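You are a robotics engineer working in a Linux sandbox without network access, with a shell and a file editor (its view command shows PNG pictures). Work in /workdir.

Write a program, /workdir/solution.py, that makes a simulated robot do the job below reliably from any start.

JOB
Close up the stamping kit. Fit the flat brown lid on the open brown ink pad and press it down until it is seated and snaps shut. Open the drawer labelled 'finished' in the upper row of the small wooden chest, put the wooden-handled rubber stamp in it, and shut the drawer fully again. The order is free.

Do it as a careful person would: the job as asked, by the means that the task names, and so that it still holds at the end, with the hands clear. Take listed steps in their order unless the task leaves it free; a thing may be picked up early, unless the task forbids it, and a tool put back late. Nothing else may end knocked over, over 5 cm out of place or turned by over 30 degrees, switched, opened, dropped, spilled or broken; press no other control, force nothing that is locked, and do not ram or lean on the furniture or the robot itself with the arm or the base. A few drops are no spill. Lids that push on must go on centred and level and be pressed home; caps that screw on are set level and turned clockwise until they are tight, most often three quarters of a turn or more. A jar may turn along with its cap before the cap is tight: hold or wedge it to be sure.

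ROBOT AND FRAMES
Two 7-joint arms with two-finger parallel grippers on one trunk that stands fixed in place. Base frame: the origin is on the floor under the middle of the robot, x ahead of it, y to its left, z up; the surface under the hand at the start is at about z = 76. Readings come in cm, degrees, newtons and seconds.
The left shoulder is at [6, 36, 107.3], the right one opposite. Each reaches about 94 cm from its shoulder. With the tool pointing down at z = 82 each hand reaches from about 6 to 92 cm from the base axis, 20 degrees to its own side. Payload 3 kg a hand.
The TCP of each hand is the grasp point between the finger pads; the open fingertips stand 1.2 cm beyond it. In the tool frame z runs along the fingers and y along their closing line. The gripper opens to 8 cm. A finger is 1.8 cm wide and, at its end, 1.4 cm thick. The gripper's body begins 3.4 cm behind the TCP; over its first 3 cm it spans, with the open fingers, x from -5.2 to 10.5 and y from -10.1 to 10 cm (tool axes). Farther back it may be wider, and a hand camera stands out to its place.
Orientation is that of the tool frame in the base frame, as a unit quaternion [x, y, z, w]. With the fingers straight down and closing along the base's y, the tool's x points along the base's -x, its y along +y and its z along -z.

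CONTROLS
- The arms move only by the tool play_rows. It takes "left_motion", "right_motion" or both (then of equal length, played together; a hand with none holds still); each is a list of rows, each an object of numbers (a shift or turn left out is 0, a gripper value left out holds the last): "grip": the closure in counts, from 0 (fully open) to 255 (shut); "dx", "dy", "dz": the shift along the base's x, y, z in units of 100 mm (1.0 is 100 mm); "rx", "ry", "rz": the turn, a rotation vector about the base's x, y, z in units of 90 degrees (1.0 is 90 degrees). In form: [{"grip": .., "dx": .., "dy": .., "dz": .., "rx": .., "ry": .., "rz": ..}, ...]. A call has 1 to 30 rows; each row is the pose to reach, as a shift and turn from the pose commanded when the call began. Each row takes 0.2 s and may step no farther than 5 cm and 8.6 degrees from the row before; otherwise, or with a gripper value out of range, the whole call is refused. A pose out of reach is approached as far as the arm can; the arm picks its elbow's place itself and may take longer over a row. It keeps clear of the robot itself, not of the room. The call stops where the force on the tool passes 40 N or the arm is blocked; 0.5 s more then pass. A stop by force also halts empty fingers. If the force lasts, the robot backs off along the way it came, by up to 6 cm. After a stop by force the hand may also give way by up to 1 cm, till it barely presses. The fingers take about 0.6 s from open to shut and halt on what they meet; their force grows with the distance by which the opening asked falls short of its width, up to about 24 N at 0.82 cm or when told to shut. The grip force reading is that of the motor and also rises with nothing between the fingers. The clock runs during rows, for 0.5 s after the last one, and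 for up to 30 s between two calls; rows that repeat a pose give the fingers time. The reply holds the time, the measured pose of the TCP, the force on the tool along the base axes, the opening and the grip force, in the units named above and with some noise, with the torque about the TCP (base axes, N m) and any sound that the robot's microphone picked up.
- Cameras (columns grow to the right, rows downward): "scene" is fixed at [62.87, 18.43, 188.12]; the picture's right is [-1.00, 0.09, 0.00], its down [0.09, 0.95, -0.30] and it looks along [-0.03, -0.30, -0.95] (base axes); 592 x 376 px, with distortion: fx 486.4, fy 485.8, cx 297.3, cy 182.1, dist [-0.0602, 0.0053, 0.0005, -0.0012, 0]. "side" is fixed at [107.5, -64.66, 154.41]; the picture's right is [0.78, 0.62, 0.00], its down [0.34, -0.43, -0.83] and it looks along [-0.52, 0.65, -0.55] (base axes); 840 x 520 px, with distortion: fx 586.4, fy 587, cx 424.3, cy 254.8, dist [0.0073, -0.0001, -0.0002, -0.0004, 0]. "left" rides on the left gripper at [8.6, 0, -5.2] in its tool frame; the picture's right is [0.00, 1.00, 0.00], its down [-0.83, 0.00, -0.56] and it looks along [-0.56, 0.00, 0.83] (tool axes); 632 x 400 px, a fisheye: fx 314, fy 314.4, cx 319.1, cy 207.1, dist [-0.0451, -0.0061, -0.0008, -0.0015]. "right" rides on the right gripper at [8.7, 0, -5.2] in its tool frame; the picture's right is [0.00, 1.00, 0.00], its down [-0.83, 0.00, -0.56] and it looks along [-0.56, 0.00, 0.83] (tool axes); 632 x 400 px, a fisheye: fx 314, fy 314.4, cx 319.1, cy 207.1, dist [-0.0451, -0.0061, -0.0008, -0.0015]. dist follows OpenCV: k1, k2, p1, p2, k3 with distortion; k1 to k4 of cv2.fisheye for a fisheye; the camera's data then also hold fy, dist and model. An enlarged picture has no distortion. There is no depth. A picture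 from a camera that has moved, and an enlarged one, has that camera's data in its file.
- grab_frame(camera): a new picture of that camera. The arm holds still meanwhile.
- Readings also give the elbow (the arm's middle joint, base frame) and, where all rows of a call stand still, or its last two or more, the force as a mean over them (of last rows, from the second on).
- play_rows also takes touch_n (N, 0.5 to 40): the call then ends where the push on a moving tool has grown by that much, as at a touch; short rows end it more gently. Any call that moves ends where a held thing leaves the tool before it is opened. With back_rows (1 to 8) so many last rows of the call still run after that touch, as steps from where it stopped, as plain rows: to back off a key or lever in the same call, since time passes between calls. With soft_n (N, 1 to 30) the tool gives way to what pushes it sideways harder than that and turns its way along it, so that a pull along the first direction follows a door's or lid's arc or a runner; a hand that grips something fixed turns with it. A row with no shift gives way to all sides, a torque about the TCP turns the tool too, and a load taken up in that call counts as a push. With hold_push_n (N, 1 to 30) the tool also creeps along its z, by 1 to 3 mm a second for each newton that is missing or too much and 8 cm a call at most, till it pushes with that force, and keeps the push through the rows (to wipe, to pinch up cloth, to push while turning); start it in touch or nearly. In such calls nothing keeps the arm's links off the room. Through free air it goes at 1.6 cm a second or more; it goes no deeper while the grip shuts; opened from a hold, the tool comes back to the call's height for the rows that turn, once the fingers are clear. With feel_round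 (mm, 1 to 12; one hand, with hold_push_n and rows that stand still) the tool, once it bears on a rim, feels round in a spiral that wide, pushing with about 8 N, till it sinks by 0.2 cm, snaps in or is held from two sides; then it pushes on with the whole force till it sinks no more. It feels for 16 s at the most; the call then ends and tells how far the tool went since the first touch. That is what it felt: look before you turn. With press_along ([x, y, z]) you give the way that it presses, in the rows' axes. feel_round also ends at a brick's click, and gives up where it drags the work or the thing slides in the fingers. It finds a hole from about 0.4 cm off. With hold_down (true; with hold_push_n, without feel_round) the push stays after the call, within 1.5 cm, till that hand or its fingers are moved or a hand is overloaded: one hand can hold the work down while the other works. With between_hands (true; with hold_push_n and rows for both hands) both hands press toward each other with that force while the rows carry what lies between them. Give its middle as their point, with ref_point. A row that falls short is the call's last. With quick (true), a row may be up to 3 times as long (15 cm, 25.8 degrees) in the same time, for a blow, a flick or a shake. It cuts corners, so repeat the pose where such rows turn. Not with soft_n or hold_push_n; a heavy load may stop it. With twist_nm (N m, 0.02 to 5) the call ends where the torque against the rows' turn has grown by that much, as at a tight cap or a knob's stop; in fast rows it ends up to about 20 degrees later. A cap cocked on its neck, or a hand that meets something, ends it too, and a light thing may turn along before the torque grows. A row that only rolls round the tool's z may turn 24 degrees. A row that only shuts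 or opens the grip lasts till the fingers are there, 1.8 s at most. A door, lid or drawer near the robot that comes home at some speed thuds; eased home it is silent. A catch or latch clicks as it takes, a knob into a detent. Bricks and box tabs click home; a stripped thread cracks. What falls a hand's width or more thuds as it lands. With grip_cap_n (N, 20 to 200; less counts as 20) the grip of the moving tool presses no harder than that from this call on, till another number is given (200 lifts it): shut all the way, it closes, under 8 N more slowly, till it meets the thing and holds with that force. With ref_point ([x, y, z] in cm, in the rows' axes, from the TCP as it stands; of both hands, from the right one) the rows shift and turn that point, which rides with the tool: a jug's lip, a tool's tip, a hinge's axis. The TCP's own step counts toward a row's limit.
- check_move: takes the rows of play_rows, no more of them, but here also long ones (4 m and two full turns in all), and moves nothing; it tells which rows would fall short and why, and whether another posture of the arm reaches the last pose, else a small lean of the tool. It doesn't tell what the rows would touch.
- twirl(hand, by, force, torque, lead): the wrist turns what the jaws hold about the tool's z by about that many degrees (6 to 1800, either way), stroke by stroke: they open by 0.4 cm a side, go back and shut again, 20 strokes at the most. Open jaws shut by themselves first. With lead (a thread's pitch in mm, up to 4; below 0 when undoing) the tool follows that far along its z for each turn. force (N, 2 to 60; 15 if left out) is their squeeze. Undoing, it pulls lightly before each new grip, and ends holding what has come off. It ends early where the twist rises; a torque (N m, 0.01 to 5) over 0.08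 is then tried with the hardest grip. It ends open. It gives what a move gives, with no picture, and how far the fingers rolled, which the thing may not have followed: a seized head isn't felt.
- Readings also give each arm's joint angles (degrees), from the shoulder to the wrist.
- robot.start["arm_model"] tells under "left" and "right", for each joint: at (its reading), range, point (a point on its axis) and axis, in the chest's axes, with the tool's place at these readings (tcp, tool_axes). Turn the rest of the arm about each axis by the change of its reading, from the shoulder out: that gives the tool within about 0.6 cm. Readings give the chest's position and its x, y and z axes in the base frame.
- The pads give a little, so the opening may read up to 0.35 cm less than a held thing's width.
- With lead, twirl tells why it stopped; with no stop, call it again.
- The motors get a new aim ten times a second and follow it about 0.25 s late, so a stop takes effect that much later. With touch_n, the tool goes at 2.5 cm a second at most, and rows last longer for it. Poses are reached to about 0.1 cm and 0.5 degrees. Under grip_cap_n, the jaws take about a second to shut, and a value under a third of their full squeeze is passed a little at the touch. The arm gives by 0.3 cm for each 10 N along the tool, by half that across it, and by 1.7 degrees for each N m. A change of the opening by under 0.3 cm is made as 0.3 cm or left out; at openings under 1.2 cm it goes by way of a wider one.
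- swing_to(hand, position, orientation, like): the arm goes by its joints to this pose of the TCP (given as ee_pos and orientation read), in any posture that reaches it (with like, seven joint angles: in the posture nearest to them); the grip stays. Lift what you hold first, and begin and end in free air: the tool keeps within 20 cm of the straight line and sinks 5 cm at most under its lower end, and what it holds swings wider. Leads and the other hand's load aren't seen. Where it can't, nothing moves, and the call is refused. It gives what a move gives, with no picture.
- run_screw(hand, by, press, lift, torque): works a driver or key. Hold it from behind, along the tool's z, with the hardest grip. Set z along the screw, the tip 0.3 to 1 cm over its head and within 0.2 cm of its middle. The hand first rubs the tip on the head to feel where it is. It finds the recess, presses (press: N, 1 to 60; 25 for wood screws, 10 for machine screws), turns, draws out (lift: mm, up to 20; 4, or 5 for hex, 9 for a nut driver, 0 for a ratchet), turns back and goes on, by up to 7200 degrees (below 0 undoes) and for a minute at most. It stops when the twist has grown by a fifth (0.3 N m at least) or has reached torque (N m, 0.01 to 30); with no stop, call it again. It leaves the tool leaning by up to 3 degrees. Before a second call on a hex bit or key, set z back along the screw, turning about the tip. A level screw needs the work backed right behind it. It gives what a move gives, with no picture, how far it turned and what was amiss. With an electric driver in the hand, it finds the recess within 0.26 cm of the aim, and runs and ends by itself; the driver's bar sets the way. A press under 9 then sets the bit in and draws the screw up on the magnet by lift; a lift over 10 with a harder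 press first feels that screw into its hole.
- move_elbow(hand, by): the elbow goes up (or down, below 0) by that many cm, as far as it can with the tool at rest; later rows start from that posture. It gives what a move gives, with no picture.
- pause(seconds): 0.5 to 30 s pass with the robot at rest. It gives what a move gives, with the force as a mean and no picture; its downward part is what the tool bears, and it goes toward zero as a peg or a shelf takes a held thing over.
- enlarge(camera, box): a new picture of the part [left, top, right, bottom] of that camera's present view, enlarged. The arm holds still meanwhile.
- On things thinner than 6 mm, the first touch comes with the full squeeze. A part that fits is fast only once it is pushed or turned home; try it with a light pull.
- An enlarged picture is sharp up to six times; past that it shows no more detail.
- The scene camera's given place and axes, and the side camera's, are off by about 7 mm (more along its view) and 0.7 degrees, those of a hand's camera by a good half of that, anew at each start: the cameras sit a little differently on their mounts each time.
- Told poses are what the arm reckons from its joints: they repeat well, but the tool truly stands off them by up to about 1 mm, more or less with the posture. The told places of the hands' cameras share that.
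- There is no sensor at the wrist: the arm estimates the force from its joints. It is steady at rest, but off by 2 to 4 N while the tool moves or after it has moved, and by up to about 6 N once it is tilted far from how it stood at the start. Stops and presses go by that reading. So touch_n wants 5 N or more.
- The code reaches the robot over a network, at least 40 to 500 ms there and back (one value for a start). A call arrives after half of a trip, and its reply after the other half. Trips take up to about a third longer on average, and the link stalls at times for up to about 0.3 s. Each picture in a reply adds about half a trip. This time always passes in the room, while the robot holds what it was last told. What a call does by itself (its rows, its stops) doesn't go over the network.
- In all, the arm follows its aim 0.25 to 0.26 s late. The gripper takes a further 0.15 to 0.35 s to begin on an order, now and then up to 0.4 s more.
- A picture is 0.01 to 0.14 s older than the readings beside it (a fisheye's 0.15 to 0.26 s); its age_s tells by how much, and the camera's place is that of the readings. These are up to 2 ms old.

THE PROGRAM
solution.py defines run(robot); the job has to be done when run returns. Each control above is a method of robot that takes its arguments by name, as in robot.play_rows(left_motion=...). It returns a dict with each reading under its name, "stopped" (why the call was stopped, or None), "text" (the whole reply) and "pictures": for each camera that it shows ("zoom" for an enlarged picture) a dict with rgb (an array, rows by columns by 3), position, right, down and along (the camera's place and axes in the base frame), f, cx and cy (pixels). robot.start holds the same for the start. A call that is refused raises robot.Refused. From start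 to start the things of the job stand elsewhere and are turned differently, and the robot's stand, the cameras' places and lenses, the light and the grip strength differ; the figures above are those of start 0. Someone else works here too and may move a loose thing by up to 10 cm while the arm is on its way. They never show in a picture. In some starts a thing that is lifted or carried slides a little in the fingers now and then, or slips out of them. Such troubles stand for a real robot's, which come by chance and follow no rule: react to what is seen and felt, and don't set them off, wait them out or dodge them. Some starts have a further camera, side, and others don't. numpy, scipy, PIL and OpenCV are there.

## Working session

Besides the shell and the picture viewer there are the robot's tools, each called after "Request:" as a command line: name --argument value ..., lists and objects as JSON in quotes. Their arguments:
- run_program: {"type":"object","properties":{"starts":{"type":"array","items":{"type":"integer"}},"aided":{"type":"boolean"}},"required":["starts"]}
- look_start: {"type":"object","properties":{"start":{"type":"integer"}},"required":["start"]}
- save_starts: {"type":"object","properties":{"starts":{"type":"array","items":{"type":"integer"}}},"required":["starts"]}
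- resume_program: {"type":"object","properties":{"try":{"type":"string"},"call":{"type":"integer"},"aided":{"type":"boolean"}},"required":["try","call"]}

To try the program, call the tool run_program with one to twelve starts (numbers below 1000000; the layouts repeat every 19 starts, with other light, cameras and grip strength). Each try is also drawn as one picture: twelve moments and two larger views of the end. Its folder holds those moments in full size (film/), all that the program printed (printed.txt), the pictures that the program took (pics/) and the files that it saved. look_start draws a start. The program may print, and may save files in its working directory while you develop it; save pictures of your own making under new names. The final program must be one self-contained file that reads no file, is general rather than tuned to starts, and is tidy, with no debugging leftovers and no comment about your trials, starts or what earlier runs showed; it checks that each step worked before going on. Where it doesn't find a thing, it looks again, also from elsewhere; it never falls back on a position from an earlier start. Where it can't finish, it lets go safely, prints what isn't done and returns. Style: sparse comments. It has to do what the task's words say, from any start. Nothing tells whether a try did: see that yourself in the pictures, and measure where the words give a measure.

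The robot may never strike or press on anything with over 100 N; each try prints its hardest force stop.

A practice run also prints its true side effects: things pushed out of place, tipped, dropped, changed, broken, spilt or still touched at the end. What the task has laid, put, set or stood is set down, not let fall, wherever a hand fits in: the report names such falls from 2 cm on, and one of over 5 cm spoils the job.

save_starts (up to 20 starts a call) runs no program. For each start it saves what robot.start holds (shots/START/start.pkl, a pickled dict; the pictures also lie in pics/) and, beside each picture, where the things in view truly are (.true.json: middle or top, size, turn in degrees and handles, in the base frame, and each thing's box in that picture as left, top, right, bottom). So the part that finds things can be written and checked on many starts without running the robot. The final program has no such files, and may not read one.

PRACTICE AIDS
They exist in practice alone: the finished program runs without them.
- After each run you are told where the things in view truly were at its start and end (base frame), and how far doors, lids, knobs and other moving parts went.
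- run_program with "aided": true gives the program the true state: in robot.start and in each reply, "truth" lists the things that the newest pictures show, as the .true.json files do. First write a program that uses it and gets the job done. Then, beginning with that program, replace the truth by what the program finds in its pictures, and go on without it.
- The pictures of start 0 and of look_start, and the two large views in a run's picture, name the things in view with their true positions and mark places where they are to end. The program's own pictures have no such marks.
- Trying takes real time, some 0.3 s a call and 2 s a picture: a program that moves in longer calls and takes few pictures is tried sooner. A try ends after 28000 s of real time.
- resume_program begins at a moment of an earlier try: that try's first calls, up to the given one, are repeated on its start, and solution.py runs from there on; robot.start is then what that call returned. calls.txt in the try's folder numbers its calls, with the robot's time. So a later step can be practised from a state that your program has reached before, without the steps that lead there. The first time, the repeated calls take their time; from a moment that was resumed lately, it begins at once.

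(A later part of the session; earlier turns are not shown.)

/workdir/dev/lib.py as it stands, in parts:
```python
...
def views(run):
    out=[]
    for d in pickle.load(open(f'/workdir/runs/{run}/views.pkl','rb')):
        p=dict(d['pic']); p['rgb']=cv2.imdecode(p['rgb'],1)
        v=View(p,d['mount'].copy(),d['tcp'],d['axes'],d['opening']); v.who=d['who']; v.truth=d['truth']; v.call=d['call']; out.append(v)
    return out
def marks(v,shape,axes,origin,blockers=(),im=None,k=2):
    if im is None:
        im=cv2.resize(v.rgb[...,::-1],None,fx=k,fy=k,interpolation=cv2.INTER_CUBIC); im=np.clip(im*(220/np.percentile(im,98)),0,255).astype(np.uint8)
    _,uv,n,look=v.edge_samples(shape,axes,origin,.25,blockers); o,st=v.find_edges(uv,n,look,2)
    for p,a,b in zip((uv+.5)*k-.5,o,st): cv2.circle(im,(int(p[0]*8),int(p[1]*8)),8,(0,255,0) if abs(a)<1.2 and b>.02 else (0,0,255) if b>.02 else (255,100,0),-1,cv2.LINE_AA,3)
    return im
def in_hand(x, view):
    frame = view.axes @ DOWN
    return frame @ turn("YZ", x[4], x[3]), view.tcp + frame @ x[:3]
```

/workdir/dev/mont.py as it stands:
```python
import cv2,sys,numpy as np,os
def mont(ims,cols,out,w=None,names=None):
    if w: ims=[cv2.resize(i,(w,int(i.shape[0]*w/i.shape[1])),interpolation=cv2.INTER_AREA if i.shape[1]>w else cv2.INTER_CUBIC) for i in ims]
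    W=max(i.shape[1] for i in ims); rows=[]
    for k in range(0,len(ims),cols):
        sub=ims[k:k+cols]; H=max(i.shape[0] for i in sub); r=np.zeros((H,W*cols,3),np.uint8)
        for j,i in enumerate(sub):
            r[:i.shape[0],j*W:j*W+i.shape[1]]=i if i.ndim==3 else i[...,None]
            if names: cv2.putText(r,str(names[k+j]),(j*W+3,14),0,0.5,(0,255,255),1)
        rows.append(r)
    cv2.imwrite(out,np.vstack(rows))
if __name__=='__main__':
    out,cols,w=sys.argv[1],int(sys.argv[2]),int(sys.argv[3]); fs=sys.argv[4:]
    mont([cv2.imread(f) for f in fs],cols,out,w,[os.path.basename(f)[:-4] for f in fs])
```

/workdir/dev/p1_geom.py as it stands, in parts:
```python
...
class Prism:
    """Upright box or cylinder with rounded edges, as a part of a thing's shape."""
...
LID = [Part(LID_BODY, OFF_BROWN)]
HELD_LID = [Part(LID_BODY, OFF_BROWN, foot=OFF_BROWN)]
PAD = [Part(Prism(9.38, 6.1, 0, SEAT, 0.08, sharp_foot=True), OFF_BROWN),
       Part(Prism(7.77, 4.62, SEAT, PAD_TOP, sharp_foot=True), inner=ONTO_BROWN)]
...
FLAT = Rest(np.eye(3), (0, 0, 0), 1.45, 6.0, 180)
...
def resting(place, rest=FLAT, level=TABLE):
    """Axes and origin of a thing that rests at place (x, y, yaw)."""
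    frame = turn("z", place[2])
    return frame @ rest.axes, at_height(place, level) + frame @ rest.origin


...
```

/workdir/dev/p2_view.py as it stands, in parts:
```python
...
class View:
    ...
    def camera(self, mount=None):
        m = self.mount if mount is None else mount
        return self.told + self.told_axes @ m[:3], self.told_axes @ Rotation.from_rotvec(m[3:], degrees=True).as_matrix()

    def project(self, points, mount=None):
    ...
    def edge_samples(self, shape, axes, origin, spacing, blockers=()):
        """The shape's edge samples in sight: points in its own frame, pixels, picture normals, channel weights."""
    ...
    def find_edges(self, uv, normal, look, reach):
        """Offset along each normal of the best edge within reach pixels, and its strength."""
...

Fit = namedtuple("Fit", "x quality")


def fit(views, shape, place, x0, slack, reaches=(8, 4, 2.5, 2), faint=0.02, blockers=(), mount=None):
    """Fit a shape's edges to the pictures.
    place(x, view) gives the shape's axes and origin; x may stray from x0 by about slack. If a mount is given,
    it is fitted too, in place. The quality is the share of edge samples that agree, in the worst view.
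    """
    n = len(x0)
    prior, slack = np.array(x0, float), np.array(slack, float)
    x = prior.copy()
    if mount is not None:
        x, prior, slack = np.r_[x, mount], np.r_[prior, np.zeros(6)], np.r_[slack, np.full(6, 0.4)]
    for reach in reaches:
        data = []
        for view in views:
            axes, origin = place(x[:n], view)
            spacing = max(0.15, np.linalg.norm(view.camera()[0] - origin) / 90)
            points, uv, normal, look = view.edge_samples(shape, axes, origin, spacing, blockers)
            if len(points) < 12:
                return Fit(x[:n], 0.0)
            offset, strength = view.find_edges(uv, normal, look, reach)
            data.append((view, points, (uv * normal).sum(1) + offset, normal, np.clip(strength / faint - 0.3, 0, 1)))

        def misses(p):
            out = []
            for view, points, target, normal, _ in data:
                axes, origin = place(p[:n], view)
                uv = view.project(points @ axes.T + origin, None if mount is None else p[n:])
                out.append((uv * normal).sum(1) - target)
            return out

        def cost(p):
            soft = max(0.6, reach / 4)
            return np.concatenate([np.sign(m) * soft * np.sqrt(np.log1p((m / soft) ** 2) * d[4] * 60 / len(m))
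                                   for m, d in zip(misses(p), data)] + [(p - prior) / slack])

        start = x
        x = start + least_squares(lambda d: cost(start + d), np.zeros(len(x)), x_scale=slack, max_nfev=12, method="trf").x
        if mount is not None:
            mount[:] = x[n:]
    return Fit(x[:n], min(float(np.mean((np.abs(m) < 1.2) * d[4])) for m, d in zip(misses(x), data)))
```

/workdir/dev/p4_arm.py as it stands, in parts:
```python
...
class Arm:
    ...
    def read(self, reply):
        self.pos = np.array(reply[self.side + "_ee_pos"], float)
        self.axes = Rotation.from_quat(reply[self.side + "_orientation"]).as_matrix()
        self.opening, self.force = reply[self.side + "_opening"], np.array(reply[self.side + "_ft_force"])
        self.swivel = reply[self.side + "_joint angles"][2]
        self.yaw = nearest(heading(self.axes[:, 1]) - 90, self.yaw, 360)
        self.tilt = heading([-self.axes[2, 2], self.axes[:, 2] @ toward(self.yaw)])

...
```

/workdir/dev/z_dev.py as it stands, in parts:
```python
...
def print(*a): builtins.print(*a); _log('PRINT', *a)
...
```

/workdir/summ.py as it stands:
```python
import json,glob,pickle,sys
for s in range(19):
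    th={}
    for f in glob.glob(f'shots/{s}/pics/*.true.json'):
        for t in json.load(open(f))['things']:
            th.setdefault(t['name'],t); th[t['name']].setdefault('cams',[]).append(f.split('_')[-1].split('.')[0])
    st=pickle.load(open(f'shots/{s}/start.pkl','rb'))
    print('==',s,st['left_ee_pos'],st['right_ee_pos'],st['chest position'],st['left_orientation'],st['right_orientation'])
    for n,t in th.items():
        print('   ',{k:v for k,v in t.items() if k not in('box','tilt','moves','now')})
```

```bash
cd /workdir/dev; cat z_dev.py build.sh lib.py summ.py; cat ../runs/008_start13/log.txt | head -80; ls ../runs/008_start13
```

```text
# ======== DEV ONLY
import builtins, pickle, sys, time as _time, traceback
_L = open('log.txt', 'w'); _VIEWS = []; _T = {}; _n = [0]
np.set_printoptions(precision=2, suppress=True, linewidth=200)
def _log(*a): builtins.print(*a, file=_L, flush=True)
def print(*a): builtins.print(*a); _log('PRINT', *a)
def _who():
    f = sys._getframe(2); out = []
    while f and len(out) < 2:
        if f.f_code.co_name not in ('play', 'move', 'go_over', '_play', '<genexpr>', '<listcomp>', 'w', 'run', 'look'): out.append(f.f_code.co_name)
        f = f.f_back
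    return '<'.join(out)
class _R:
    def __init__(s, r): s.r = r; s.start = r.start; s.Refused = r.Refused
    def __getattr__(s, k):
        def w(**kw):
            L = getattr(s.r, k)(**kw); _n[0] += 1
            for t in L.get('truth', []): _T[t['name']] = t
            if k in ('play_rows', 'move_elbow'):
                h = kw.get('hand') or ('left' if 'left_motion' in kw else 'right')
                R = Rotation.from_quat(L[h + '_orientation']).as_matrix()
                _log(f"#{_n[0]} t{L['clock']:.0f} {_who()} {h[0]}", np.array(L[h + '_ee_pos']), 'yaw %.1f' % (heading(R[:, 1]) - 90), 'z', R[:2, 2], 'F', np.array(L[h + '_ft_force']), 'op', L[h + '_opening'], L[h + '_grip_force'],
                     'q', np.round(L[h + '_joint angles']).astype(int).tolist(), {a: b for a, b in kw.items() if 'motion' not in a} or '', (L['stopped'] or '').replace('the force on the tool changed by as much as was asked; the commanded pose now lies on the row\'s line, as far along as the tool got','TOUCH').replace('stopped in ',''), L.get('heard', ''))
            else: _log(f"#{_n[0]} {k} {_who()} view {len(_VIEWS)}")
            return L
        return w
_init = View.__init__
def _vinit(s, picture, mount, tcp, axes, opening):
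    _init(s, picture, mount, tcp, axes, opening)
    _VIEWS.append(dict(pic={**picture, 'rgb': cv2.imencode('.png', picture['rgb'])[1]}, mount=mount.copy(), tcp=tcp, axes=axes, opening=opening, who=_who(), truth=dict(_T), call=_n[0]))
View.__init__ = _vinit
def _wrap(name, show):
    g = globals()[name]
    def w(*a, **k):
        t = _time.time(); r = g(*a, **k); s = show(r, a, k)
        if s: _log('     ', name, _who(), s, '%.1fs' % (_time.time() - t))
        return r
    globals()[name] = w
_S = lambda ss: ' '.join(f'{s.score:.2f}{s.place}w{s.rest.width}' for s in ss) or 'none'
_wrap('fit', lambda r, a, k: None if len(a[3]) == 1 and r.quality < .6 else f'{r.x} q {r.quality:.2f}' + (f' mount {k["mount"]}' if 'mount' in k else ''))
_wrap('find_flats', lambda r, a, k: f"lid {_S(r['lid'])} pad {_S(r['pad'])}")
_wrap('find_stamps', lambda r, a, k: _S(r[:4]))
_wrap('find_chest', lambda r, a, k: _S([r]))
_wrap('word_match', lambda r, a, k: f'{r:.2f}')
_wrap('match_stamp', lambda r, a, k: _S([r]) if a[3] > 80 else None)
_run = run
def run(robot):
    try: _run(_R(robot))
    except Exception: print(traceback.format_exc()[-900:])
    finally:
        for n in ('ink pad lid', 'dye ink pad', 'rubber stamp'): _log('TRUE', n, {k: v for k, v in _T.get(n, {}).items() if k in ('centre', 'yaw', 'tilt', 'foot_top_z')})
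        pickle.dump(_VIEWS, open('views.pkl', 'wb'))
#!/bin/sh
cd /workdir/dev
if [ "$1" = final ]; then cat p[1-5]_*.py > ../solution.py; else cat p[1-5]_*.py z_dev.py > ../solution.py; fi
python3 -c "
import ast;ast.parse(open('/workdir/solution.py').read())" && wc -l ../solution.py
import sys,pickle,glob,json,os; sys.path.insert(0,'/workdir/dev')
from mont import mont
for _f in sorted(glob.glob('/workdir/dev/p[1-3]_*.py')): exec(compile(open(_f).read(),_f,'exec'))
np.set_printoptions(precision=2,suppress=True,linewidth=170)
S=[1,2,8,11,12,15,18,22]
def data(s):
    D=pickle.load(open(f'/workdir/runs/004_start{s}/data.pkl','rb')); M={'left':np.zeros(6),'right':np.zeros(6)}
    for d in D: d['v']=View(d['pic'],M[d['hand']],np.array(d['pos']),Rotation.from_quat(d['quat']).as_matrix(),8.)
    return D,M
def true3(d,n): t=d['truth'][n]; return np.array([*t['centre'][:2],t['yaw']])
def overlay(v,shape,axes,origin,size=220,sp=.3,blockers=(),margin=12):
    _,uv,n,look=v.edge_samples(shape,axes,origin,sp,blockers)
    if not len(uv): return np.zeros((size,size,3),np.uint8)
    c=(uv.min(0)+uv.max(0))/2; half=(uv.max(0)-uv.min(0)).max()/2+margin; k=size/2/half
    im=cv2.warpAffine(v.rgb[...,::-1],np.array([[k,0,size/2-k*c[0]],[0,k,size/2-k*c[1]]]),(size,size),flags=cv2.INTER_CUBIC)
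    im=np.clip(im*(200/np.percentile(im,98)),0,255).astype(np.uint8)
    for p in (uv-c)*k+size/2: cv2.circle(im,(int(p[0]*8),int(p[1]*8)),5,(0,255,0),-1,cv2.LINE_AA,3)
    return im
def loadpic(f):
    p=json.load(open(f+'.json')); p['rgb']=cv2.imread(f+'.png')[...,::-1].copy(); return p
def views(run):
    out=[]
    for d in pickle.load(open(f'/workdir/runs/{run}/views.pkl','rb')):
        p=dict(d['pic']); p['rgb']=cv2.imdecode(p['rgb'],1)
        v=View(p,d['mount'].copy(),d['tcp'],d['axes'],d['opening']); v.who=d['who']; v.truth=d['truth']; v.call=d['call']; out.append(v)
    return out
def marks(v,shape,axes,origin,blockers=(),im=None,k=2):
    if im is None:
        im=cv2.resize(v.rgb[...,::-1],None,fx=k,fy=k,interpolation=cv2.INTER_CUBIC); im=np.clip(im*(220/np.percentile(im,98)),0,255).astype(np.uint8)
    _,uv,n,look=v.edge_samples(shape,axes,origin,.25,blockers); o,st=v.find_edges(uv,n,look,2)
    for p,a,b in zip((uv+.5)*k-.5,o,st): cv2.circle(im,(int(p[0]*8),int(p[1]*8)),8,(0,255,0) if abs(a)<1.2 and b>.02 else (0,0,255) if b>.02 else (255,100,0),-1,cv2.LINE_AA,3)
    return im
def in_hand(x, view):
    frame = view.axes @ DOWN
    return frame @ turn("YZ", x[4], x[3]), view.tcp + frame @ x[:3]
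import sys,re,glob
for d in sorted(sum([glob.glob(f'/workdir/runs/{a}') for a in sys.argv[1:]],[])):
    try: L=open(d+'/log.txt').read().splitlines()
    except FileNotFoundError: continue
    def q(tag): return [l.split(' q ')[1][:4] for l in L if l.strip().startswith('fit '+tag) and ' q ' in l]
    cal=q('calibrate'); 
    st=[re.search(r'(\d\.\d\d)\[|none',l).group(0)[:4] for l in L if 'find_stamps' in l]
    ind=max([l.split()[2][:4] for l in L if 'match_stamp' in l] or ['-'])
    push=[re.search(r"hold_push_n': (\d+)",l).group(1)+('!' if 'snap' in l else '') for l in L if 'hold_push_n' in l]
    ref=[l.split(' q ')[1][:4] for l in L if l.strip().startswith('fit refit<line_up')]
    md=[]
    fin=[re.search(r'([\d.]+) ?\] q (....)',l).groups() for l in L if l.strip().startswith('fit close_pad') or l.strip().startswith('fit pad_closed')]
    print(d.split('/')[-1],'cal',min(cal or ['-']),'word',[l.split()[2] for l in L if 'word_match' in l][:2],'stamp',st[:7],'in',ind,'held',q('line_up'),'pad',ref,'push',push,'snap' if any('snap' in l for l in L) else 'NOSNAP',fin)
    for l in L:
        if l.startswith('PRINT'): print('     ',l[6:200])
#1 t3 park<travel l [ 35.97  54.06 120.  ] yaw 0.0 z [0. 0.] F [-0.9  1.   0.5] op 7.99 0.0 q [-4, -41, -19, 135, -12, 84, -18]   
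#2 t5 travel<overlook r [ 50.03 -23.93 116.  ] yaw 0.1 z [-0.26  0.  ] F [-1.2 -1.6  0. ] op 7.99 0.0 q [9, -9, 4, 114, 4, 90, 12]   
#3 grab_frame overlook<survey view 0
      find_chest survey<read_chest 0.54[ 76.  32. -30.]w6.0 0.5s
#4 t9 park<travel r [ 35.93 -54.   120.02] yaw 0.1 z [-0.   -0.01] F [-1.2 -0.6 -0.4] op 7.99 0.1 q [-6, -41, -18, 135, -12, 84, -18]   
#5 t12 travel<overlook l [ 52.03  17.92 116.03] yaw 0.0 z [-0.26 -0.  ] F [-0.4  0.7  0.1] op 7.99 0.1 q [11, -3, 8, 107, 5, 90, 18]   
#6 grab_frame overlook<survey view 1
      find_chest survey<read_chest 0.82[78.  21.6 -3. ]w6.0 0.6s
      find_flats sightings<search lid 1.07[59.    8.75 90.  ]w6.0 pad 0.72[ 45.25   5.   172.5 ]w6.0 2.4s
      find_flats sightings<search lid 1.07[59.    8.75 90.  ]w6.0 pad 0.72[ 45.25   5.   172.5 ]w6.0 2.5s
      find_stamps sightings<search 0.41[ 52.59 -20.85 100.  ]w2.45 1.3s
#7 t19 travel<calibrate l [50.85  3.89 93.97] yaw -27.3 z [0. 0.] F [-0.6  1.1  0.7] op 7.99 0.1 q [20, 11, 16, 126, -4, 44, 11]   
#8 grab_frame calibrate<read_chest view 2
      fit calibrate<read_chest [61.91  8.39 86.49] q 0.43 mount [-0.04 -0.1  -0.06  0.03 -0.   -0.02] 0.1s
#9 t22 travel<overlook l [ 60.99   8.81 104.04] yaw 0.1 z [-0.26 -0.  ] F [-0.3  0.6 -0.1] op 7.99 0.1 q [15, 21, 11, 92, 2, 80, 25]   
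#10 grab_frame overlook<search view 3
      find_flats sightings<search lid 1.03[60.  10.5 90. ]w6.0 pad none 1.7s
PRINT putting the stamp in the drawer: the lid was not where it had been seen
#11 t25 jaws<let_go l [ 60.99   8.8  104.05] yaw 0.0 z [-0.26  0.  ] F [-0.3  0.6  0. ] op 7.01 0.0 q [15, 21, 11, 92, 2, 80, 25]   
#12 t26 jaws<let_go r [ 35.96 -54.03 120.  ] yaw 0.1 z [-0.   -0.01] F [ 1.5 -0.7  0. ] op 7.01 0.1 q [-6, -40, -18, 135, -12, 84, -19]   
#13 t29 travel<calibrate l [36.44  1.84 93.95] yaw -38.3 z [-0. -0.] F [1.2 0.2 0.3] op 7.01 0.1 q [26, -4, 23, 144, 2, 39, 8]   
#14 grab_frame calibrate<read_chest view 4
      fit calibrate<read_chest [ 45.82   6.98 170.24] q 1.00 mount [-0.07 -0.51  0.82  0.23 -0.18 -0.1 ] 0.1s
#15 t32 travel<calibrate l [46.81 16.37 94.01] yaw -38.4 z [0. 0.] F [-1.9  0.8  0.8] op 7.01 0.0 q [15, -4, 11, 145, 1, 39, -13]   
#16 grab_frame calibrate<read_chest view 5
      fit calibrate<read_chest [ 45.77   7.14 170.22] q 0.98 mount [-0.   -0.59  0.88  0.31 -0.   -0.02] 0.1s
#17 t34 travel<calibrate l [45.78  7.09 85.48] yaw -38.1 z [-0. -0.] F [-1.6  0.4  0.1] op 7.01 0.1 q [21, 13, 14, 139, -6, 28, 2]   
#18 grab_frame calibrate<read_chest view 6
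      fit calibrate<read_chest [ 45.75   7.09 170.13] q 0.98 mount [ 0.   -0.6   0.88  0.27 -0.11  0.01] 0.4s
#19 t38 travel<calibrate l [45.8   7.13 87.05] yaw 26.6 z [-0.  0.] F [-1.3  0.2 -0.8] op 7.01 0.0 q [30, 11, 6, 139, -2, 30, 64]   
#20 grab_frame calibrate<read_chest view 7
      fit calibrate<read_chest [ 46.17   6.36 170.09] q 0.98 mount [-0.31  0.04  1.31  0.24 -0.12  0.01] 0.2s
#21 t44 travel<calibrate l [46.16  6.34 86.95] yaw -103.2 z [0.   0.01] F [-0.5  1.3  0.4] op 7.01 0.1 q [13, 13, 22, 138, -10, 31, -60]   
#22 grab_frame calibrate<read_chest view 8
      fit calibrate<read_chest [ 46.17   6.31 170.09] q 0.97 mount [-0.39 -0.    1.32  0.11 -0.06  0.02] 0.2s
#23 t46 travel<view_chest l [46.12  6.33 99.75] yaw -103.2 z [0.   0.01] F [-0.4  1.9  0.6] op 7.01 0.0 q [12, -3, 25, 134, 1, 50, -68]   
#24 t51 travel<view_chest l [ 65.56  22.24 107.99] yaw -3.0 z [ 0.21 -0.01] F [-0.9  0.7  0. ] op 7.01 0.0 q [1, 5, 13, 115, -4, 48, 13]   
#25 grab_frame view_chest<read_chest view 9
      find_chest read_chest<stow_stamp 1.00[76.5 21.6  0. ]w6.0 0.5s
      fit read_chest<stow_stamp [77.04 21.53 -0.4 ] q 1.00 0.0s
#26 enlarge zoom<read_chest view 10
#27 enlarge zoom<read_chest view 11
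#28 enlarge zoom<read_chest view 12
      word_match read_chest<stow_stamp 0.91 0.0s
      word_match read_chest<stow_stamp 0.54 0.0s
      word_match read_chest<stow_stamp 0.40 0.0s
#29 t58 travel<slide_drawer l [ 64.81  12.16 109.47] yaw -135.9 z [-0.04 -0.04] F [-0.2  1.3  0.2] op 7.01 0.0 q [-1, 16, 25, 95, -4, 71, -111]   
#30 t61 travel<slide_drawer l [ 64.49   8.84 109.98] yaw -180.6 z [0. 0.] F [-0.4 -0.1  0.5] op 7.01 0.1 q [-1, 18, 30, 93, -10, 72, -150]   
#31 t62 jaws<slide_drawer l [ 64.52   8.83 110.02] yaw -180.6 z [0. 0.] F [-0.4  0.1  0.6] op 4.99 0.0 q [-1, 18, 30, 93, -10, 72, -150]   
#32 t66 slide_drawer<stow_stamp l [69.5   8.81 94.56] yaw -180.5 z [ 0.82 -0.01] F [0.4 1.2 2.2] op 4.99 0.1 q [20, 25, 2, 110, -114, 20, -53]   
#33 t67 slide_drawer<stow_stamp l [74.37  8.77 91.1 ] yaw -180.5 z [ 0.82 -0.01] F [ 0.2 -0.2  2.5] op 4.99 0.1 q [19, 35, 2, 99, -115, 19, -53]   
#34 t70 slide_drawer<stow_stamp l [76.89  8.72 89.4 ] yaw -180.5 z [ 0.82 -0.01] F [-0.4 -0.2  1.7] op 4.99 0.0 q [18, 41, 2, 93, -114, 18, -55] {'touch_n': 10}  
#35 t72 jaws<slide_drawer l [76.88  8.68 89.41] yaw -180.5 z [ 0.82 -0.01] F [-0.4 -0.6  1.7] op 1.9 44.2 q [18, 41, 2, 93, -114, 18, -55]   
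#36 t77 slide_drawer<stow_stamp l [66.6  8.7 89.4] yaw -180.3 z [ 0.82 -0.  ] F [ 1.8 -2.7  2.2] op 1.9 44.2 q [21, 27, 4, 114, -124, 25, -41] {'touch_n': 14}  
#37 t79 slide_drawer<stow_stamp l [65.14  8.77 89.41] yaw -180.4 z [ 0.82 -0.01] F [ 2.3 -5.4  2.3] op 1.9 43.6 q [21, 26, 4, 117, -125, 26, -39] {'touch_n': 14}  
#38 t81 jaws<slide_drawer l [65.14  8.77 89.41] yaw -180.4 z [ 0.82 -0.01] F [1.8 0.7 2.6] op 4.99 0.1 q [21, 26, 4, 117, -125, 26, -39]   
#39 t83 slide_drawer<stow_stamp l [57.81  9.01 94.58] yaw -180.4 z [ 0.82 -0.01] F [0.2 1.4 1.3] op 4.99 0.0 q [23, 10, 6, 132, -119, 27, -42]   
#40 t86 slide_drawer<stow_stamp l [ 57.83   8.92 106.54] yaw -180.3 z [-0.  0.] F [-0.5  1.   1.4] op 4.99 0.0 q [16, 7, 12, 111, -2, 62, -152]   
#41 t91 travel<view_chest l [ 62.84  18.54 107.62] yaw -45.4 z [ 0.11 -0.11] F [-0.7 -0.1  1.5] op 4.99 0.0 q [14, 4, 2, 115, 5, 53, -32]   
#42 t94 travel<view_chest l [ 64.52  21.61 108.05] yaw -0.5 z [ 0.21 -0.  ] F [-1.2  0.6  0.4] op 4.99 0.0 q [14, 3, 0, 116, -4, 49, 16]   
#43 grab_frame view_chest<measure_drawer view 13
      fit measure_drawer<slide_drawer [11.82] q 0.98 0.0s
#44 t98 travel<inspect l [ 52.61 -20.84  99.63] yaw -79.9 z [0. 0.] F [-0.2  1.   0.5] op 4.99 0.1 q [37, 40, 19, 74, -13, 69, -23]   
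#45 t100 travel<inspect l [ 52.59 -20.89  89.38] yaw -79.8 z [0. 0.] F [-0.1  0.8  0.5] op 4.99 0.0 q [39, 46, 16, 78, -13, 58, -22]   
#46 grab_frame inspect<pick view 14
      find_stamps sightings<refit 0.56[ 53.25 -20.52 100.  ]w2.45 0.54[ 53.32 -20.52 100.  ]w2.45 0.5s
      fit refit<inspect [ 53.26 -20.49  99.29] q 0.80 0.0s
#47 t102 jaws<pick l [ 52.59 -20.89  89.4 ] yaw -79.8 z [0. 0.] F [-0.2  1.   0.3] op 4.99 0.1 q [39, 46, 16, 78, -13, 58, -22]   
#48 t104 pick<stow_stamp l [ 53.22 -20.47  84.  ] yaw -80.8 z [0. 0.] F [-0.5 -1.   1.5] op 4.99 0.0 q [39, 51, 15, 78, -15, 54, -23]   
#49 grab_frame pick<stow_stamp view 15
      find_stamps sightings<refit 0.66[ 53.26 -20.49  96.  ]w2.45 0.5s
      fit refit<pick [ 53.27 -20.47  99.31] q 0.86 0.0s
#50 t108 pick<stow_stamp l [ 53.26 -20.5   81.38] yaw -80.8 z [0. 0.] F [0.4 0.1 1.4] op 4.99 0.0 q [39, 53, 15, 77, -15, 52, -23] {'touch_n': 7}  
#51 t110 jaws<pick l [ 53.26 -20.51  81.4 ] yaw -80.8 z [0. 0.] F [ 0.3 -0.1  1.1] op 2.26 44.2 q [39, 53, 15, 77, -15, 52, -23]   
#52 t112 pick<stow_stamp l [ 53.28 -20.45  89.23] yaw -80.8 z [0. 0.] F [-0.7  0.1  0. ] op 2.26 43.7 q [38, 46, 16, 78, -14, 58, -24]   
#53 t114 travel<stow_stamp l [ 53.27 -20.5  103.87] yaw -80.8 z [0. 0.] F [-1.3  0.8  0.2] op 2.26 43.4 q [38, 38, 18, 69, -11, 74, -25]   
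#54 t118 travel<stow_stamp l [ 72.35   8.82 103.71] yaw -0.3 z [-0. -0.] F [-0.4 -0.3  1.1] op 2.26 44.0 q [22, 33, 0, 77, 0, 70, 22]   
#55 t123 set_down<stow_stamp l [72.36  8.71 93.73] yaw -0.3 z [-0.    0.01] F [-1.   1.1  0.2] op 2.26 44.0 q [22, 38, 0, 83, 0, 59, 22] {'touch_n': 8}  
#56 t125 set_down<stow_stamp l [72.34  8.79 93.21] yaw -0.3 z [-0. -0.] F [-0.4  1.4  0.7] op 2.26 44.3 q [22, 38, 1, 84, 0, 58, 22] {'touch_n': 8}  
#57 t128 set_down<stow_stamp l [72.28  8.78 92.53] yaw -0.3 z [0. 0.] F [0.5 1.3 1.4] op 2.26 44.3 q [22, 38, 0, 84, 0, 57, 22] {'touch_n': 6} row 10 (left hand): TOUCH 
calls.txt
film
film.png
log.txt
pics
printed.txt
solution.py
views.pkl
```

```bash
cd /workdir/dev; sed -n 95,135p ../runs/008_start13/log.txt | cut -c1-150; cat > t15.py <<'E'
from lib import *
V=views('008_start13')
for i,v in enumerate(V): print(i,v.who,v.call)
ims=[]
for i in (2,19,20):
    v=V[i]; t=v.truth['ink pad lid']; p=np.array([*t['centre'][:2],t['yaw']]); print(p)
    v.mount[:]=V[20].mount
    r=fit([v],LID,lambda x,_:resting(x),p,(1,1,8)); print(r)
    ims.append(marks(v,LID,*resting(r.x)))
cv2.imwrite('/workdir/tmp/a.png',cv2.resize(np.vstack(ims),None,fx=.7,fy=.7,interpolation=cv2.INTER_AREA))
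E
python3 t15.py | tail -8
```

```text
#69 t158 slide_drawer<shut_drawer l [75.23  8.74 89.37] yaw -180.5 z [ 0.82 -0.01] F [0.9 1.3 2.3] op 1.9 44.1 q [9, 39, 13, 98, -118, 23, -55] {'touc
#70 t160 slide_drawer<shut_drawer l [76.12  8.73 89.38] yaw -180.2 z [ 0.82 -0.  ] F [ 0.   0.8 -0.9] op 1.9 43.9 q [10, 40, 13, 96, -116, 23, -58] {'
#71 t164 slide_drawer<shut_drawer l [77.23  8.48 89.37] yaw -180.4 z [ 0.82 -0.  ] F [-5.8 -0.9 -0.3] op 1.9 44.2 q [10, 42, 12, 93, -115, 22, -59] {'
#72 t166 slide_drawer<shut_drawer l [77.37  8.41 89.39] yaw -180.5 z [ 0.82 -0.  ] F [-5.4 -2.4 -1.1] op 1.9 43.5 q [10, 42, 12, 93, -115, 22, -60]   
#73 t169 jaws<slide_drawer l [77.37  8.39 89.3 ] yaw -180.4 z [ 0.82 -0.  ] F [0.1 0.8 3.3] op 4.99 0.1 q [10, 42, 12, 93, -116, 22, -59]   
#74 t171 slide_drawer<shut_drawer l [70.31  8.8  94.65] yaw -180.4 z [ 0.82 -0.01] F [0.2 0.5 2. ] op 4.99 0.1 q [10, 26, 13, 110, -116, 23, -55]   
#75 t174 slide_drawer<shut_drawer l [ 70.18   8.78 106.69] yaw -180.2 z [0. 0.] F [-0.2  0.3  0.7] op 4.99 0.1 q [-4, 32, 37, 80, -20, 74, -147]   
#76 t175 raise_elbow<travel l [ 70.28   8.74 106.68] yaw -180.2 z [0. 0.] F [-0.3 -0.1  1.1] op 4.99 0.1 q [2, 30, 27, 80, -14, 73, -150] {'hand': 'le
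#77 t181 travel<view_chest l [ 66.04  18.41 107.66] yaw -45.6 z [ 0.11 -0.11] F [ 0.6  0.1 -0.3] op 4.99 0.1 q [4, 9, 12, 108, 4, 55, -32]   
#78 t183 travel<view_chest l [ 64.51  21.64 107.98] yaw -0.5 z [ 0.2 -0. ] F [-0.1 -0.5  0.1] op 4.99 0.0 q [6, 3, 8, 116, -4, 49, 17]   
#79 grab_frame view_chest<measure_drawer view 17
      fit measure_drawer<slide_drawer [-0.55] q 0.75 0.0s
      fit measure_drawer<slide_drawer [3.41] q 0.62 0.0s
#80 t186 travel<inspect l [46.09  6.34 99.74] yaw -9.6 z [0. 0.] F [ 0.4  1.5 -0.2] op 4.99 0.1 q [17, -3, 19, 134, 1, 49, 26]   
#81 t188 travel<inspect l [46.16  6.24 85.4 ] yaw -10.2 z [-0. -0.] F [ 0.1 -0.1  0.7] op 4.99 0.1 q [18, 15, 17, 138, -8, 29, 32]   
#82 grab_frame inspect<close_pad view 18
      fit refit<inspect [ 46.16   6.31 170.22] q 1.00 0.0s
#83 t193 travel<inspect l [60.11 10.5  85.43] yaw -89.8 z [0. 0.] F [ 0.3  0.2 -0.4] op 4.99 0.1 q [0, 29, 25, 116, -20, 39, -51]   
#84 grab_frame inspect<pick view 19
      fit refit<inspect [60.06  9.95 89.76] q 0.76 0.0s
      find_flats refit<inspect lid 0.82[60.25 10.25 90.  ]w6.0 pad none 0.2s
      fit refit<inspect [60.06  9.95 89.77] q 0.77 0.0s
#85 t195 jaws<pick l [60.11 10.5  85.45] yaw -89.8 z [0. 0.] F [ 0.4  0.2 -0.5] op 6.98 0.1 q [0, 29, 25, 116, -20, 39, -51]   
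#86 t197 pick<close_pad l [59.98  9.99 80.29] yaw -90.3 z [ 0. -0.] F [-1.   0.5  1.3] op 6.98 0.0 q [3, 35, 22, 115, -23, 34, -49]   
#87 grab_frame pick<close_pad view 20
      fit refit<pick [60.06  9.96 89.81] q 0.59 0.0s
      find_flats refit<pick lid 0.96[60.31 10.2  90.  ]w6.0 pad none 0.2s
      fit refit<pick [60.06  9.96 89.81] q 0.60 0.0s
PRINT closing the ink pad: the lid is no longer between the fingers
#88 t199 jaws<let_go l [59.97  9.99 80.28] yaw -90.2 z [ 0. -0.] F [-1.1  0.5  1.2] op 6.98 0.0 q [3, 35, 22, 115, -23, 34, -49]   
#89 t201 let_go<<module> l [60.04 10.01 88.29] yaw -90.2 z [ 0. -0.] F [ 0.3  1.4 -0.1] op 6.98 0.0 q [-1, 26, 27, 116, -17, 41, -53]   
#90 t202 jaws<let_go r [ 35.96 -54.03 120.  ] yaw 0.1 z [-0.   -0.01] F [ 0.1 -0.4 -0.6] op 7.01 0.1 q [-6, -40, -18, 135, -12, 84, -19]   
#91 t206 travel<inspect l [46.13  6.26 85.43] yaw -9.8 z [ 0. -0.] F [0.3 1.2 0.6] op 6.98 0.0 q [18, 15, 17, 138, -9, 28, 33]   
#92 grab_frame inspect<close_pad view 21
      fit refit<inspect [ 46.17   6.31 170.12] q 1.00 0.0s
#93 t210 travel<inspect l [60.05  9.96 85.44] yaw -90.3 z [0.   0.01] F [ 0.1 -0.3  0.4] op 6.98 0.0 q [0, 29, 26, 116, -20, 39, -51]   
#94 grab_frame inspect<pick view 22
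      fit refit<inspect [60.06  9.97 89.71] q 0.80 0.0s
#95 t212 jaws<pick l [60.03  9.97 85.43] yaw -90.2 z [0.   0.01] F [ 0.2 -0.5  0.1] op 6.98 0.1 q [1, 29, 26, 116, -20, 39, -51]   
#96 t214 pick<close_pad l [60.07  9.99 80.27] yaw -90.6 z [-0. -0.] F [-1.2  0.7  1.5] op 6.98 0.0 q [2, 36, 23, 115, -24, 34, -49]   
#97 grab_frame pick<close_pad view 23
36 line_up<close_pad 143
37 close_pad<<module> 152
[ 60.  10. -90.]
Fit(x=array([ 60.2 ,  10.04, -90.27]), quality=0.9859154929577465)
[ 60.  10. -90.]
Fit(x=array([ 60.06,   9.95, -90.24]), quality=0.7746478873239436)
[ 60.  10. -90.]
Fit(x=array([ 60.06,   9.96, -90.19]), quality=0.5892857142857143)
```

View /workdir/tmp/a.png

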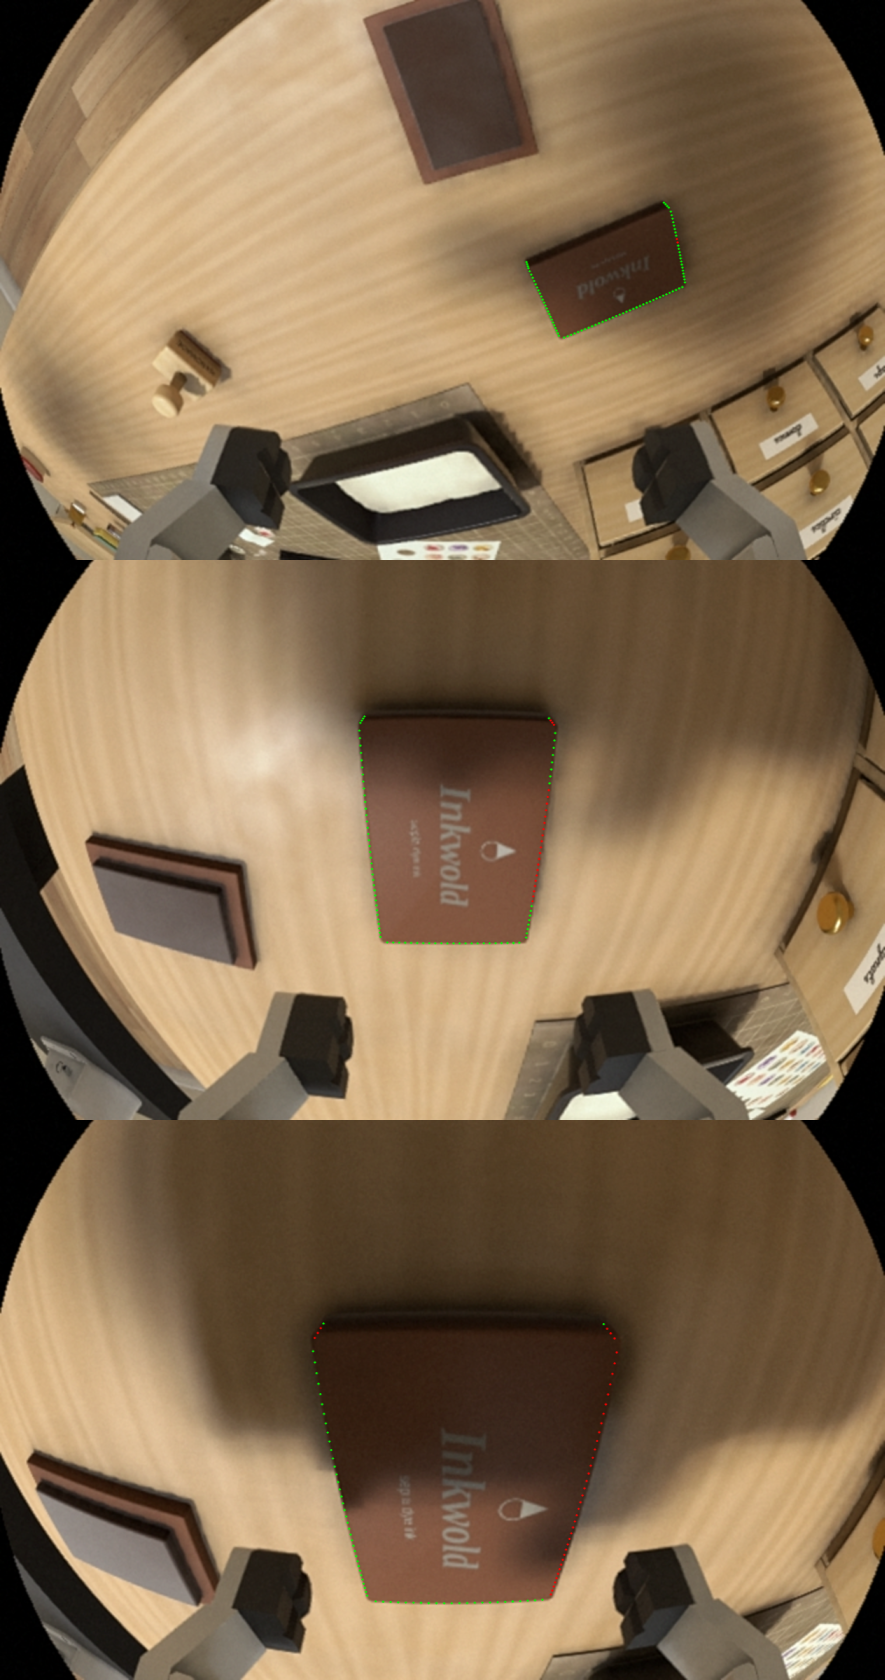

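```bash
cd /workdir/dev; grep -h "find_flats sightings<search" ../runs/00[678]*/log.txt | cut -c34-200 | awk '!s[$0]++' | head -60; grep -h -A1 "PRINT" ../runs/008_start1[067]/log.txt | grep PRINT; for s in 10 16 17; do grep "fit refit<" ../runs/008_start$s/log.txt | head -4; done
```

```text
<survey lid 0.97[65.5   4.75 90.  ]w6.0 pad 0.82[ 50.25 -25.25   0.  ]w6.0 0.9s
<survey lid 1.06[65.25  8.75 90.  ]w6.0 pad 0.82[ 49.75  -3.25 157.5 ]w6.0 0.9s
 lid 1.01[54.75 14.75 90.  ]w6.0 pad 0.57[36.75 14.   37.5 ]w6.0 1.4s
 lid 1.01[54.75 14.75 90.  ]w6.0 pad 0.57[36.75 14.   37.5 ]w6.0 1.9s
 lid 1.03[56.   15.25 90.  ]w6.0 pad 0.53[37.75 14.75 45.  ]w6.0 0.9s
 lid 1.03[56.   15.25 90.  ]w6.0 pad 0.53[37.75 14.75 45.  ]w6.0 1.0s
 lid 1.02[55.   14.75 90.  ]w6.0 pad 0.58[36.75 14.   37.5 ]w6.0 1.0s
 lid 1.02[55.   14.75 90.  ]w6.0 pad 0.58[36.75 14.   37.5 ]w6.0 0.9s
 lid 0.98[56.   15.25 90.  ]w6.0 pad 0.53[37.75 14.5  45.  ]w6.0 1.2s
 lid 0.98[56.   15.25 90.  ]w6.0 pad 0.53[37.75 14.5  45.  ]w6.0 1.0s
 lid 0.87[55.5 15.  90. ]w6.0 pad 0.73[37.25 14.5  37.5 ]w6.0 1.0s
 lid 0.99[55.25 14.5  90.  ]w6.0 pad 0.78[ 44.25 -21.25  97.5 ]w6.0 1.1s
 lid 0.99[55.25 14.5  90.  ]w6.0 pad 0.78[ 44.25 -21.25  97.5 ]w6.0 1.0s
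 lid 1.00[60.   13.75 90.  ]w6.0 pad 0.79[ 46.  -13.  157.5]w6.0 1.0s
 lid 1.02[54.75 10.   90.  ]w6.0 pad 0.85[40.75 -7.   75.  ]w6.0 2.1s
 lid 1.02[54.75 10.   90.  ]w6.0 pad 0.85[40.75 -7.   75.  ]w6.0 1.9s
 lid 1.05[59.5  14.25 90.  ]w6.0 pad 0.70[46.5 11.5 15. ]w6.0 1.6s
 lid 1.05[59.5  14.25 90.  ]w6.0 pad 0.70[46.5 11.5 15. ]w6.0 2.5s
 lid 0.98[64.25  4.25 90.  ]w6.0 pad 0.71[ 55.25  -9.5  112.5 ]w6.0 2.3s
 lid 1.03[59.  13.5 90. ]w6.0 pad 0.81[ 43.75 -13.25  22.5 ]w6.0 1.1s
 lid 1.03[59.  13.5 90. ]w6.0 pad 0.81[ 43.75 -13.25  22.5 ]w6.0 2.6s
 lid 1.04[54.25  9.5  90.  ]w6.0 pad 0.45[ 35.25   1.25 165.  ]w6.0 1.1s
 lid 0.90[54.75 10.25 90.  ]w6.0 pad 0.38[ 35.25   2.25 165.  ]w6.0 2.1s
 lid 0.90[54.75 10.25 90.  ]w6.0 pad 0.38[ 35.25   2.25 165.  ]w6.0 1.3s
 lid 1.03[54.25  9.5  90.  ]w6.0 pad 0.44[ 35.25   1.25 165.  ]w6.0 1.3s
 lid 0.96[54.75 10.25 90.  ]w6.0 pad 0.40[ 35.25   2.25 165.  ]w6.0 1.1s
 lid 0.96[54.75 10.25 90.  ]w6.0 pad 0.40[ 35.25   2.25 165.  ]w6.0 1.2s
 lid 0.93[54.5 10.  90. ]w6.0 pad 0.33[ 35.25   1.75 165.  ]w6.0 1.1s
 lid 0.93[54.5 10.  90. ]w6.0 pad 0.33[ 35.25   1.75 165.  ]w6.0 1.0s
 lid 0.85[54.25  9.25 90.  ]w6.0 pad 0.23[ 35.25   0.75 172.5 ]w6.0 1.1s
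 lid 0.85[54.25  9.25 90.  ]w6.0 pad 0.23[ 35.25   0.75 172.5 ]w6.0 1.2s
 lid 1.01[54.5  9.5 90. ]w6.0 pad none 1.2s
 lid 1.01[54.5  9.5 90. ]w6.0 pad none 1.7s
 lid 1.03[54.25 10.5  90.  ]w6.0 pad 0.27[ 35.25   2.25 172.5 ]w6.0 1.0s
 lid 0.96[54.75 10.   90.  ]w6.0 pad none 1.0s
 lid 1.02[60.   4.5 90. ]w6.0 pad 0.80[54.75 -8.5  97.5 ]w6.0 2.5s
 lid 1.02[60.   4.5 90. ]w6.0 pad 0.80[54.75 -8.5  97.5 ]w6.0 1.1s
 lid 1.07[59.    8.75 90.  ]w6.0 pad 0.72[ 45.25   5.   172.5 ]w6.0 2.4s
 lid 1.07[59.    8.75 90.  ]w6.0 pad 0.72[ 45.25   5.   172.5 ]w6.0 2.5s
 lid 1.03[60.  10.5 90. ]w6.0 pad none 1.7s
 lid 1.10[60.   4.5 90. ]w6.0 pad 0.70[ 41.5  -20.75  67.5 ]w6.0 2.4s
 lid 1.10[60.   4.5 90. ]w6.0 pad 0.70[ 41.5  -20.75  67.5 ]w6.0 1.8s
 lid 0.96[54.5  5.  90. ]w6.0 pad 0.81[46.5 -8.  22.5]w6.0 2.2s
 lid 0.96[54.5  5.  90. ]w6.0 pad 0.81[46.5 -8.  22.5]w6.0 2.3s
 lid 1.05[59.75  9.5  90.  ]w6.0 pad 0.71[ 45.5  -23.75   7.5 ]w6.0 2.6s
 lid 1.05[59.75  9.5  90.  ]w6.0 pad 0.71[ 45.5  -23.75   7.5 ]w6.0 1.5s
 lid 1.01[59.5  5.  90. ]w6.0 pad 0.83[ 50.25  -6.5  127.5 ]w6.0 1.2s
 lid 1.01[59.5  5.  90. ]w6.0 pad 0.83[ 50.25  -6.5  127.5 ]w6.0 2.1s
 lid 0.99[64.   4.5 90. ]w6.0 pad 0.68[55.   7.  67.5]w6.0 1.4s
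 lid 0.99[64.   4.5 90. ]w6.0 pad 0.68[55.   7.  67.5]w6.0 1.1s
 lid 0.97[59.    4.25 90.  ]w6.0 pad 0.75[ 46.5 -15.   37.5]w6.0 1.3s
 lid 1.08[59.25 14.   90.  ]w6.0 pad 0.74[ 46.75 -16.75  90.  ]w6.0 2.4s
 lid 1.08[59.25 14.   90.  ]w6.0 pad 0.74[ 46.75 -16.75  90.  ]w6.0 1.5s
PRINT putting the stamp in the drawer: the stamp is no longer between the fingers
PRINT putting the stamp in the drawer: the stamp is no longer between the fingers
PRINT putting the stamp in the drawer: the stamp is no longer between the fingers
      fit refit<inspect [ 52.64   0.67 149.2 ] q 0.78 0.0s
      fit refit<pick [ 46.39   7.08 144.58] q 0.66 0.0s
      fit refit<inspect [ 46.31   7.04 154.74] q 0.73 0.0s
      fit refit<pick [ 46.27   7.07 155.22] q 0.66 0.0s
      fit refit<inspect [ 60.14 -36.75 165.33] q 0.83 0.0s
      fit refit<pick [ 50.54 -36.52  72.06] q 0.53 0.0s
      fit refit<inspect [ 50.71 -37.65 157.95] q 0.92 0.1s
      fit refit<inspect [ 50.67 -37.58 158.17] q 0.80 0.0s
      fit refit<inspect [ 49.52 -32.48   0.1 ] q 0.73 0.0s
      fit refit<pick [ 42.58 -28.66   5.3 ] q 0.72 0.0s
      fit refit<inspect [ 42.5  -28.6    6.15] q 0.82 0.0s
      fit refit<pick [ 42.45 -28.62   6.25] q 0.61 0.0s
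```

```bash
cd /workdir/dev; cp p2_view.py old_p2b.txt; python3 - <<'E'
s=open('p2_view.py').read()
old=s[s.index("    for reach in reaches:\n"):]
new='''    for reach in reaches:
        data = []
        for view in views:
            axes, origin = place(x[:n], view)
            distance = np.linalg.norm(view.camera()[0] - origin)
            points, uv, normal, look = view.edge_samples(shape, axes, origin, max(0.15, distance / 90), blockers)
            if len(points) < 12:
                return Fit(x[:n], 0.0)
            play = max(1.2, 24 / distance)
            offset, strength = view.find_edges(uv, normal, look, max(reach, round(1.7 * play)))
            data.append(Edges(view, points, normal, (uv * normal).sum(1) + offset, np.clip(strength / faint - 0.3, 0, 1), play))

        def misses(p, edges):
            axes, origin = place(p[:n], edges.view)
            uv = edges.view.project(edges.points @ axes.T + origin, None if mount is None else p[n:])
            return (uv * edges.normal).sum(1) - edges.target

        def cost(p):
            terms = [(p - prior) / slack]
            for edges in data:
                miss, soft = misses(p, edges), max(edges.play / 2, reach / 4)
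                terms.append(np.sign(miss) * soft * np.sqrt(np.log1p((miss / soft) ** 2) * edges.weight * 60 / len(miss)))
            return np.concatenate(terms)

        x = x + least_squares(lambda d: cost(x + d), np.zeros(len(x)), x_scale=slack, max_nfev=12).x
        if mount is not None:
            mount[:] = x[n:]
    return Fit(x[:n], min(float(np.mean((np.abs(misses(x, e)) < e.play) * e.weight)) for e in data))
'''
s=s.replace(old,new).replace('''Fit = namedtuple("Fit", "x quality")
''','''Edges = namedtuple("Edges", "view points normal target weight play")
Fit = namedtuple("Fit", "x quality")
''')
open('p2_view.py','w').write(s)
E
cat > t16.py <<'E'
from lib import *
import lib
G=dict(vars(lib)); exec(open('old_p2b.txt').read(),G); oldfit=G['fit']
for run in sorted(os.listdir('/workdir/runs')):
    if run[:3] not in ('006','007','008'): continue
    V=views(run); out=[]
    for v in V:
        if v.who=='pick<close_pad' and len(out)<1:
            t=v.truth['ink pad lid']; p=np.array([*t['centre'][:2],t['yaw']])
            for f in (oldfit,fit):
                r=f([v],LID,lambda x,_:resting(x),p,(1,1,8),(14,7,3,2)); out.append(f'{r.x-p} {r.quality:.2f}')
    v=[v for v in V if v.who.startswith('line_up')][-1]
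    t=v.truth['dye ink pad']; p=np.array([*t['centre'][:2],t['yaw']]); tl=v.truth['ink pad lid']
    for f in (oldfit,fit):
        g=f([v],HELD_LID,in_hand,(0,0,-FLAT.grip,0,0),(1,.1,.4,1,6),(24,12,6,3,2))
        r=f([v],PAD,lambda x,_:resting(x),p,(1,1,8),(14,7,3,2),blockers=[(Prism(9.8,6.6,-.3,1.4),*in_hand(g.x,v))])
        el=in_hand(g.x,v)[1][:2]-tl['centre'][:2]
        out.append(f'| rel {r.x[:2]-p[:2]-el} {g.quality:.2f} {r.quality:.2f}')
    print(run[4:],*out)
E
python3 t16.py
```

```text
Traceback (most recent call last):
  File "/workdir/dev/t16.py", line 12, in <module>
    v=[v for v in V if v.who.startswith('line_up')][-1]
      ~~~~~~~~~~~~~~~~~~~~~~~~~~~~~~~~~~~~~~~~~~~~~^^^^
IndexError: list index out of range
```

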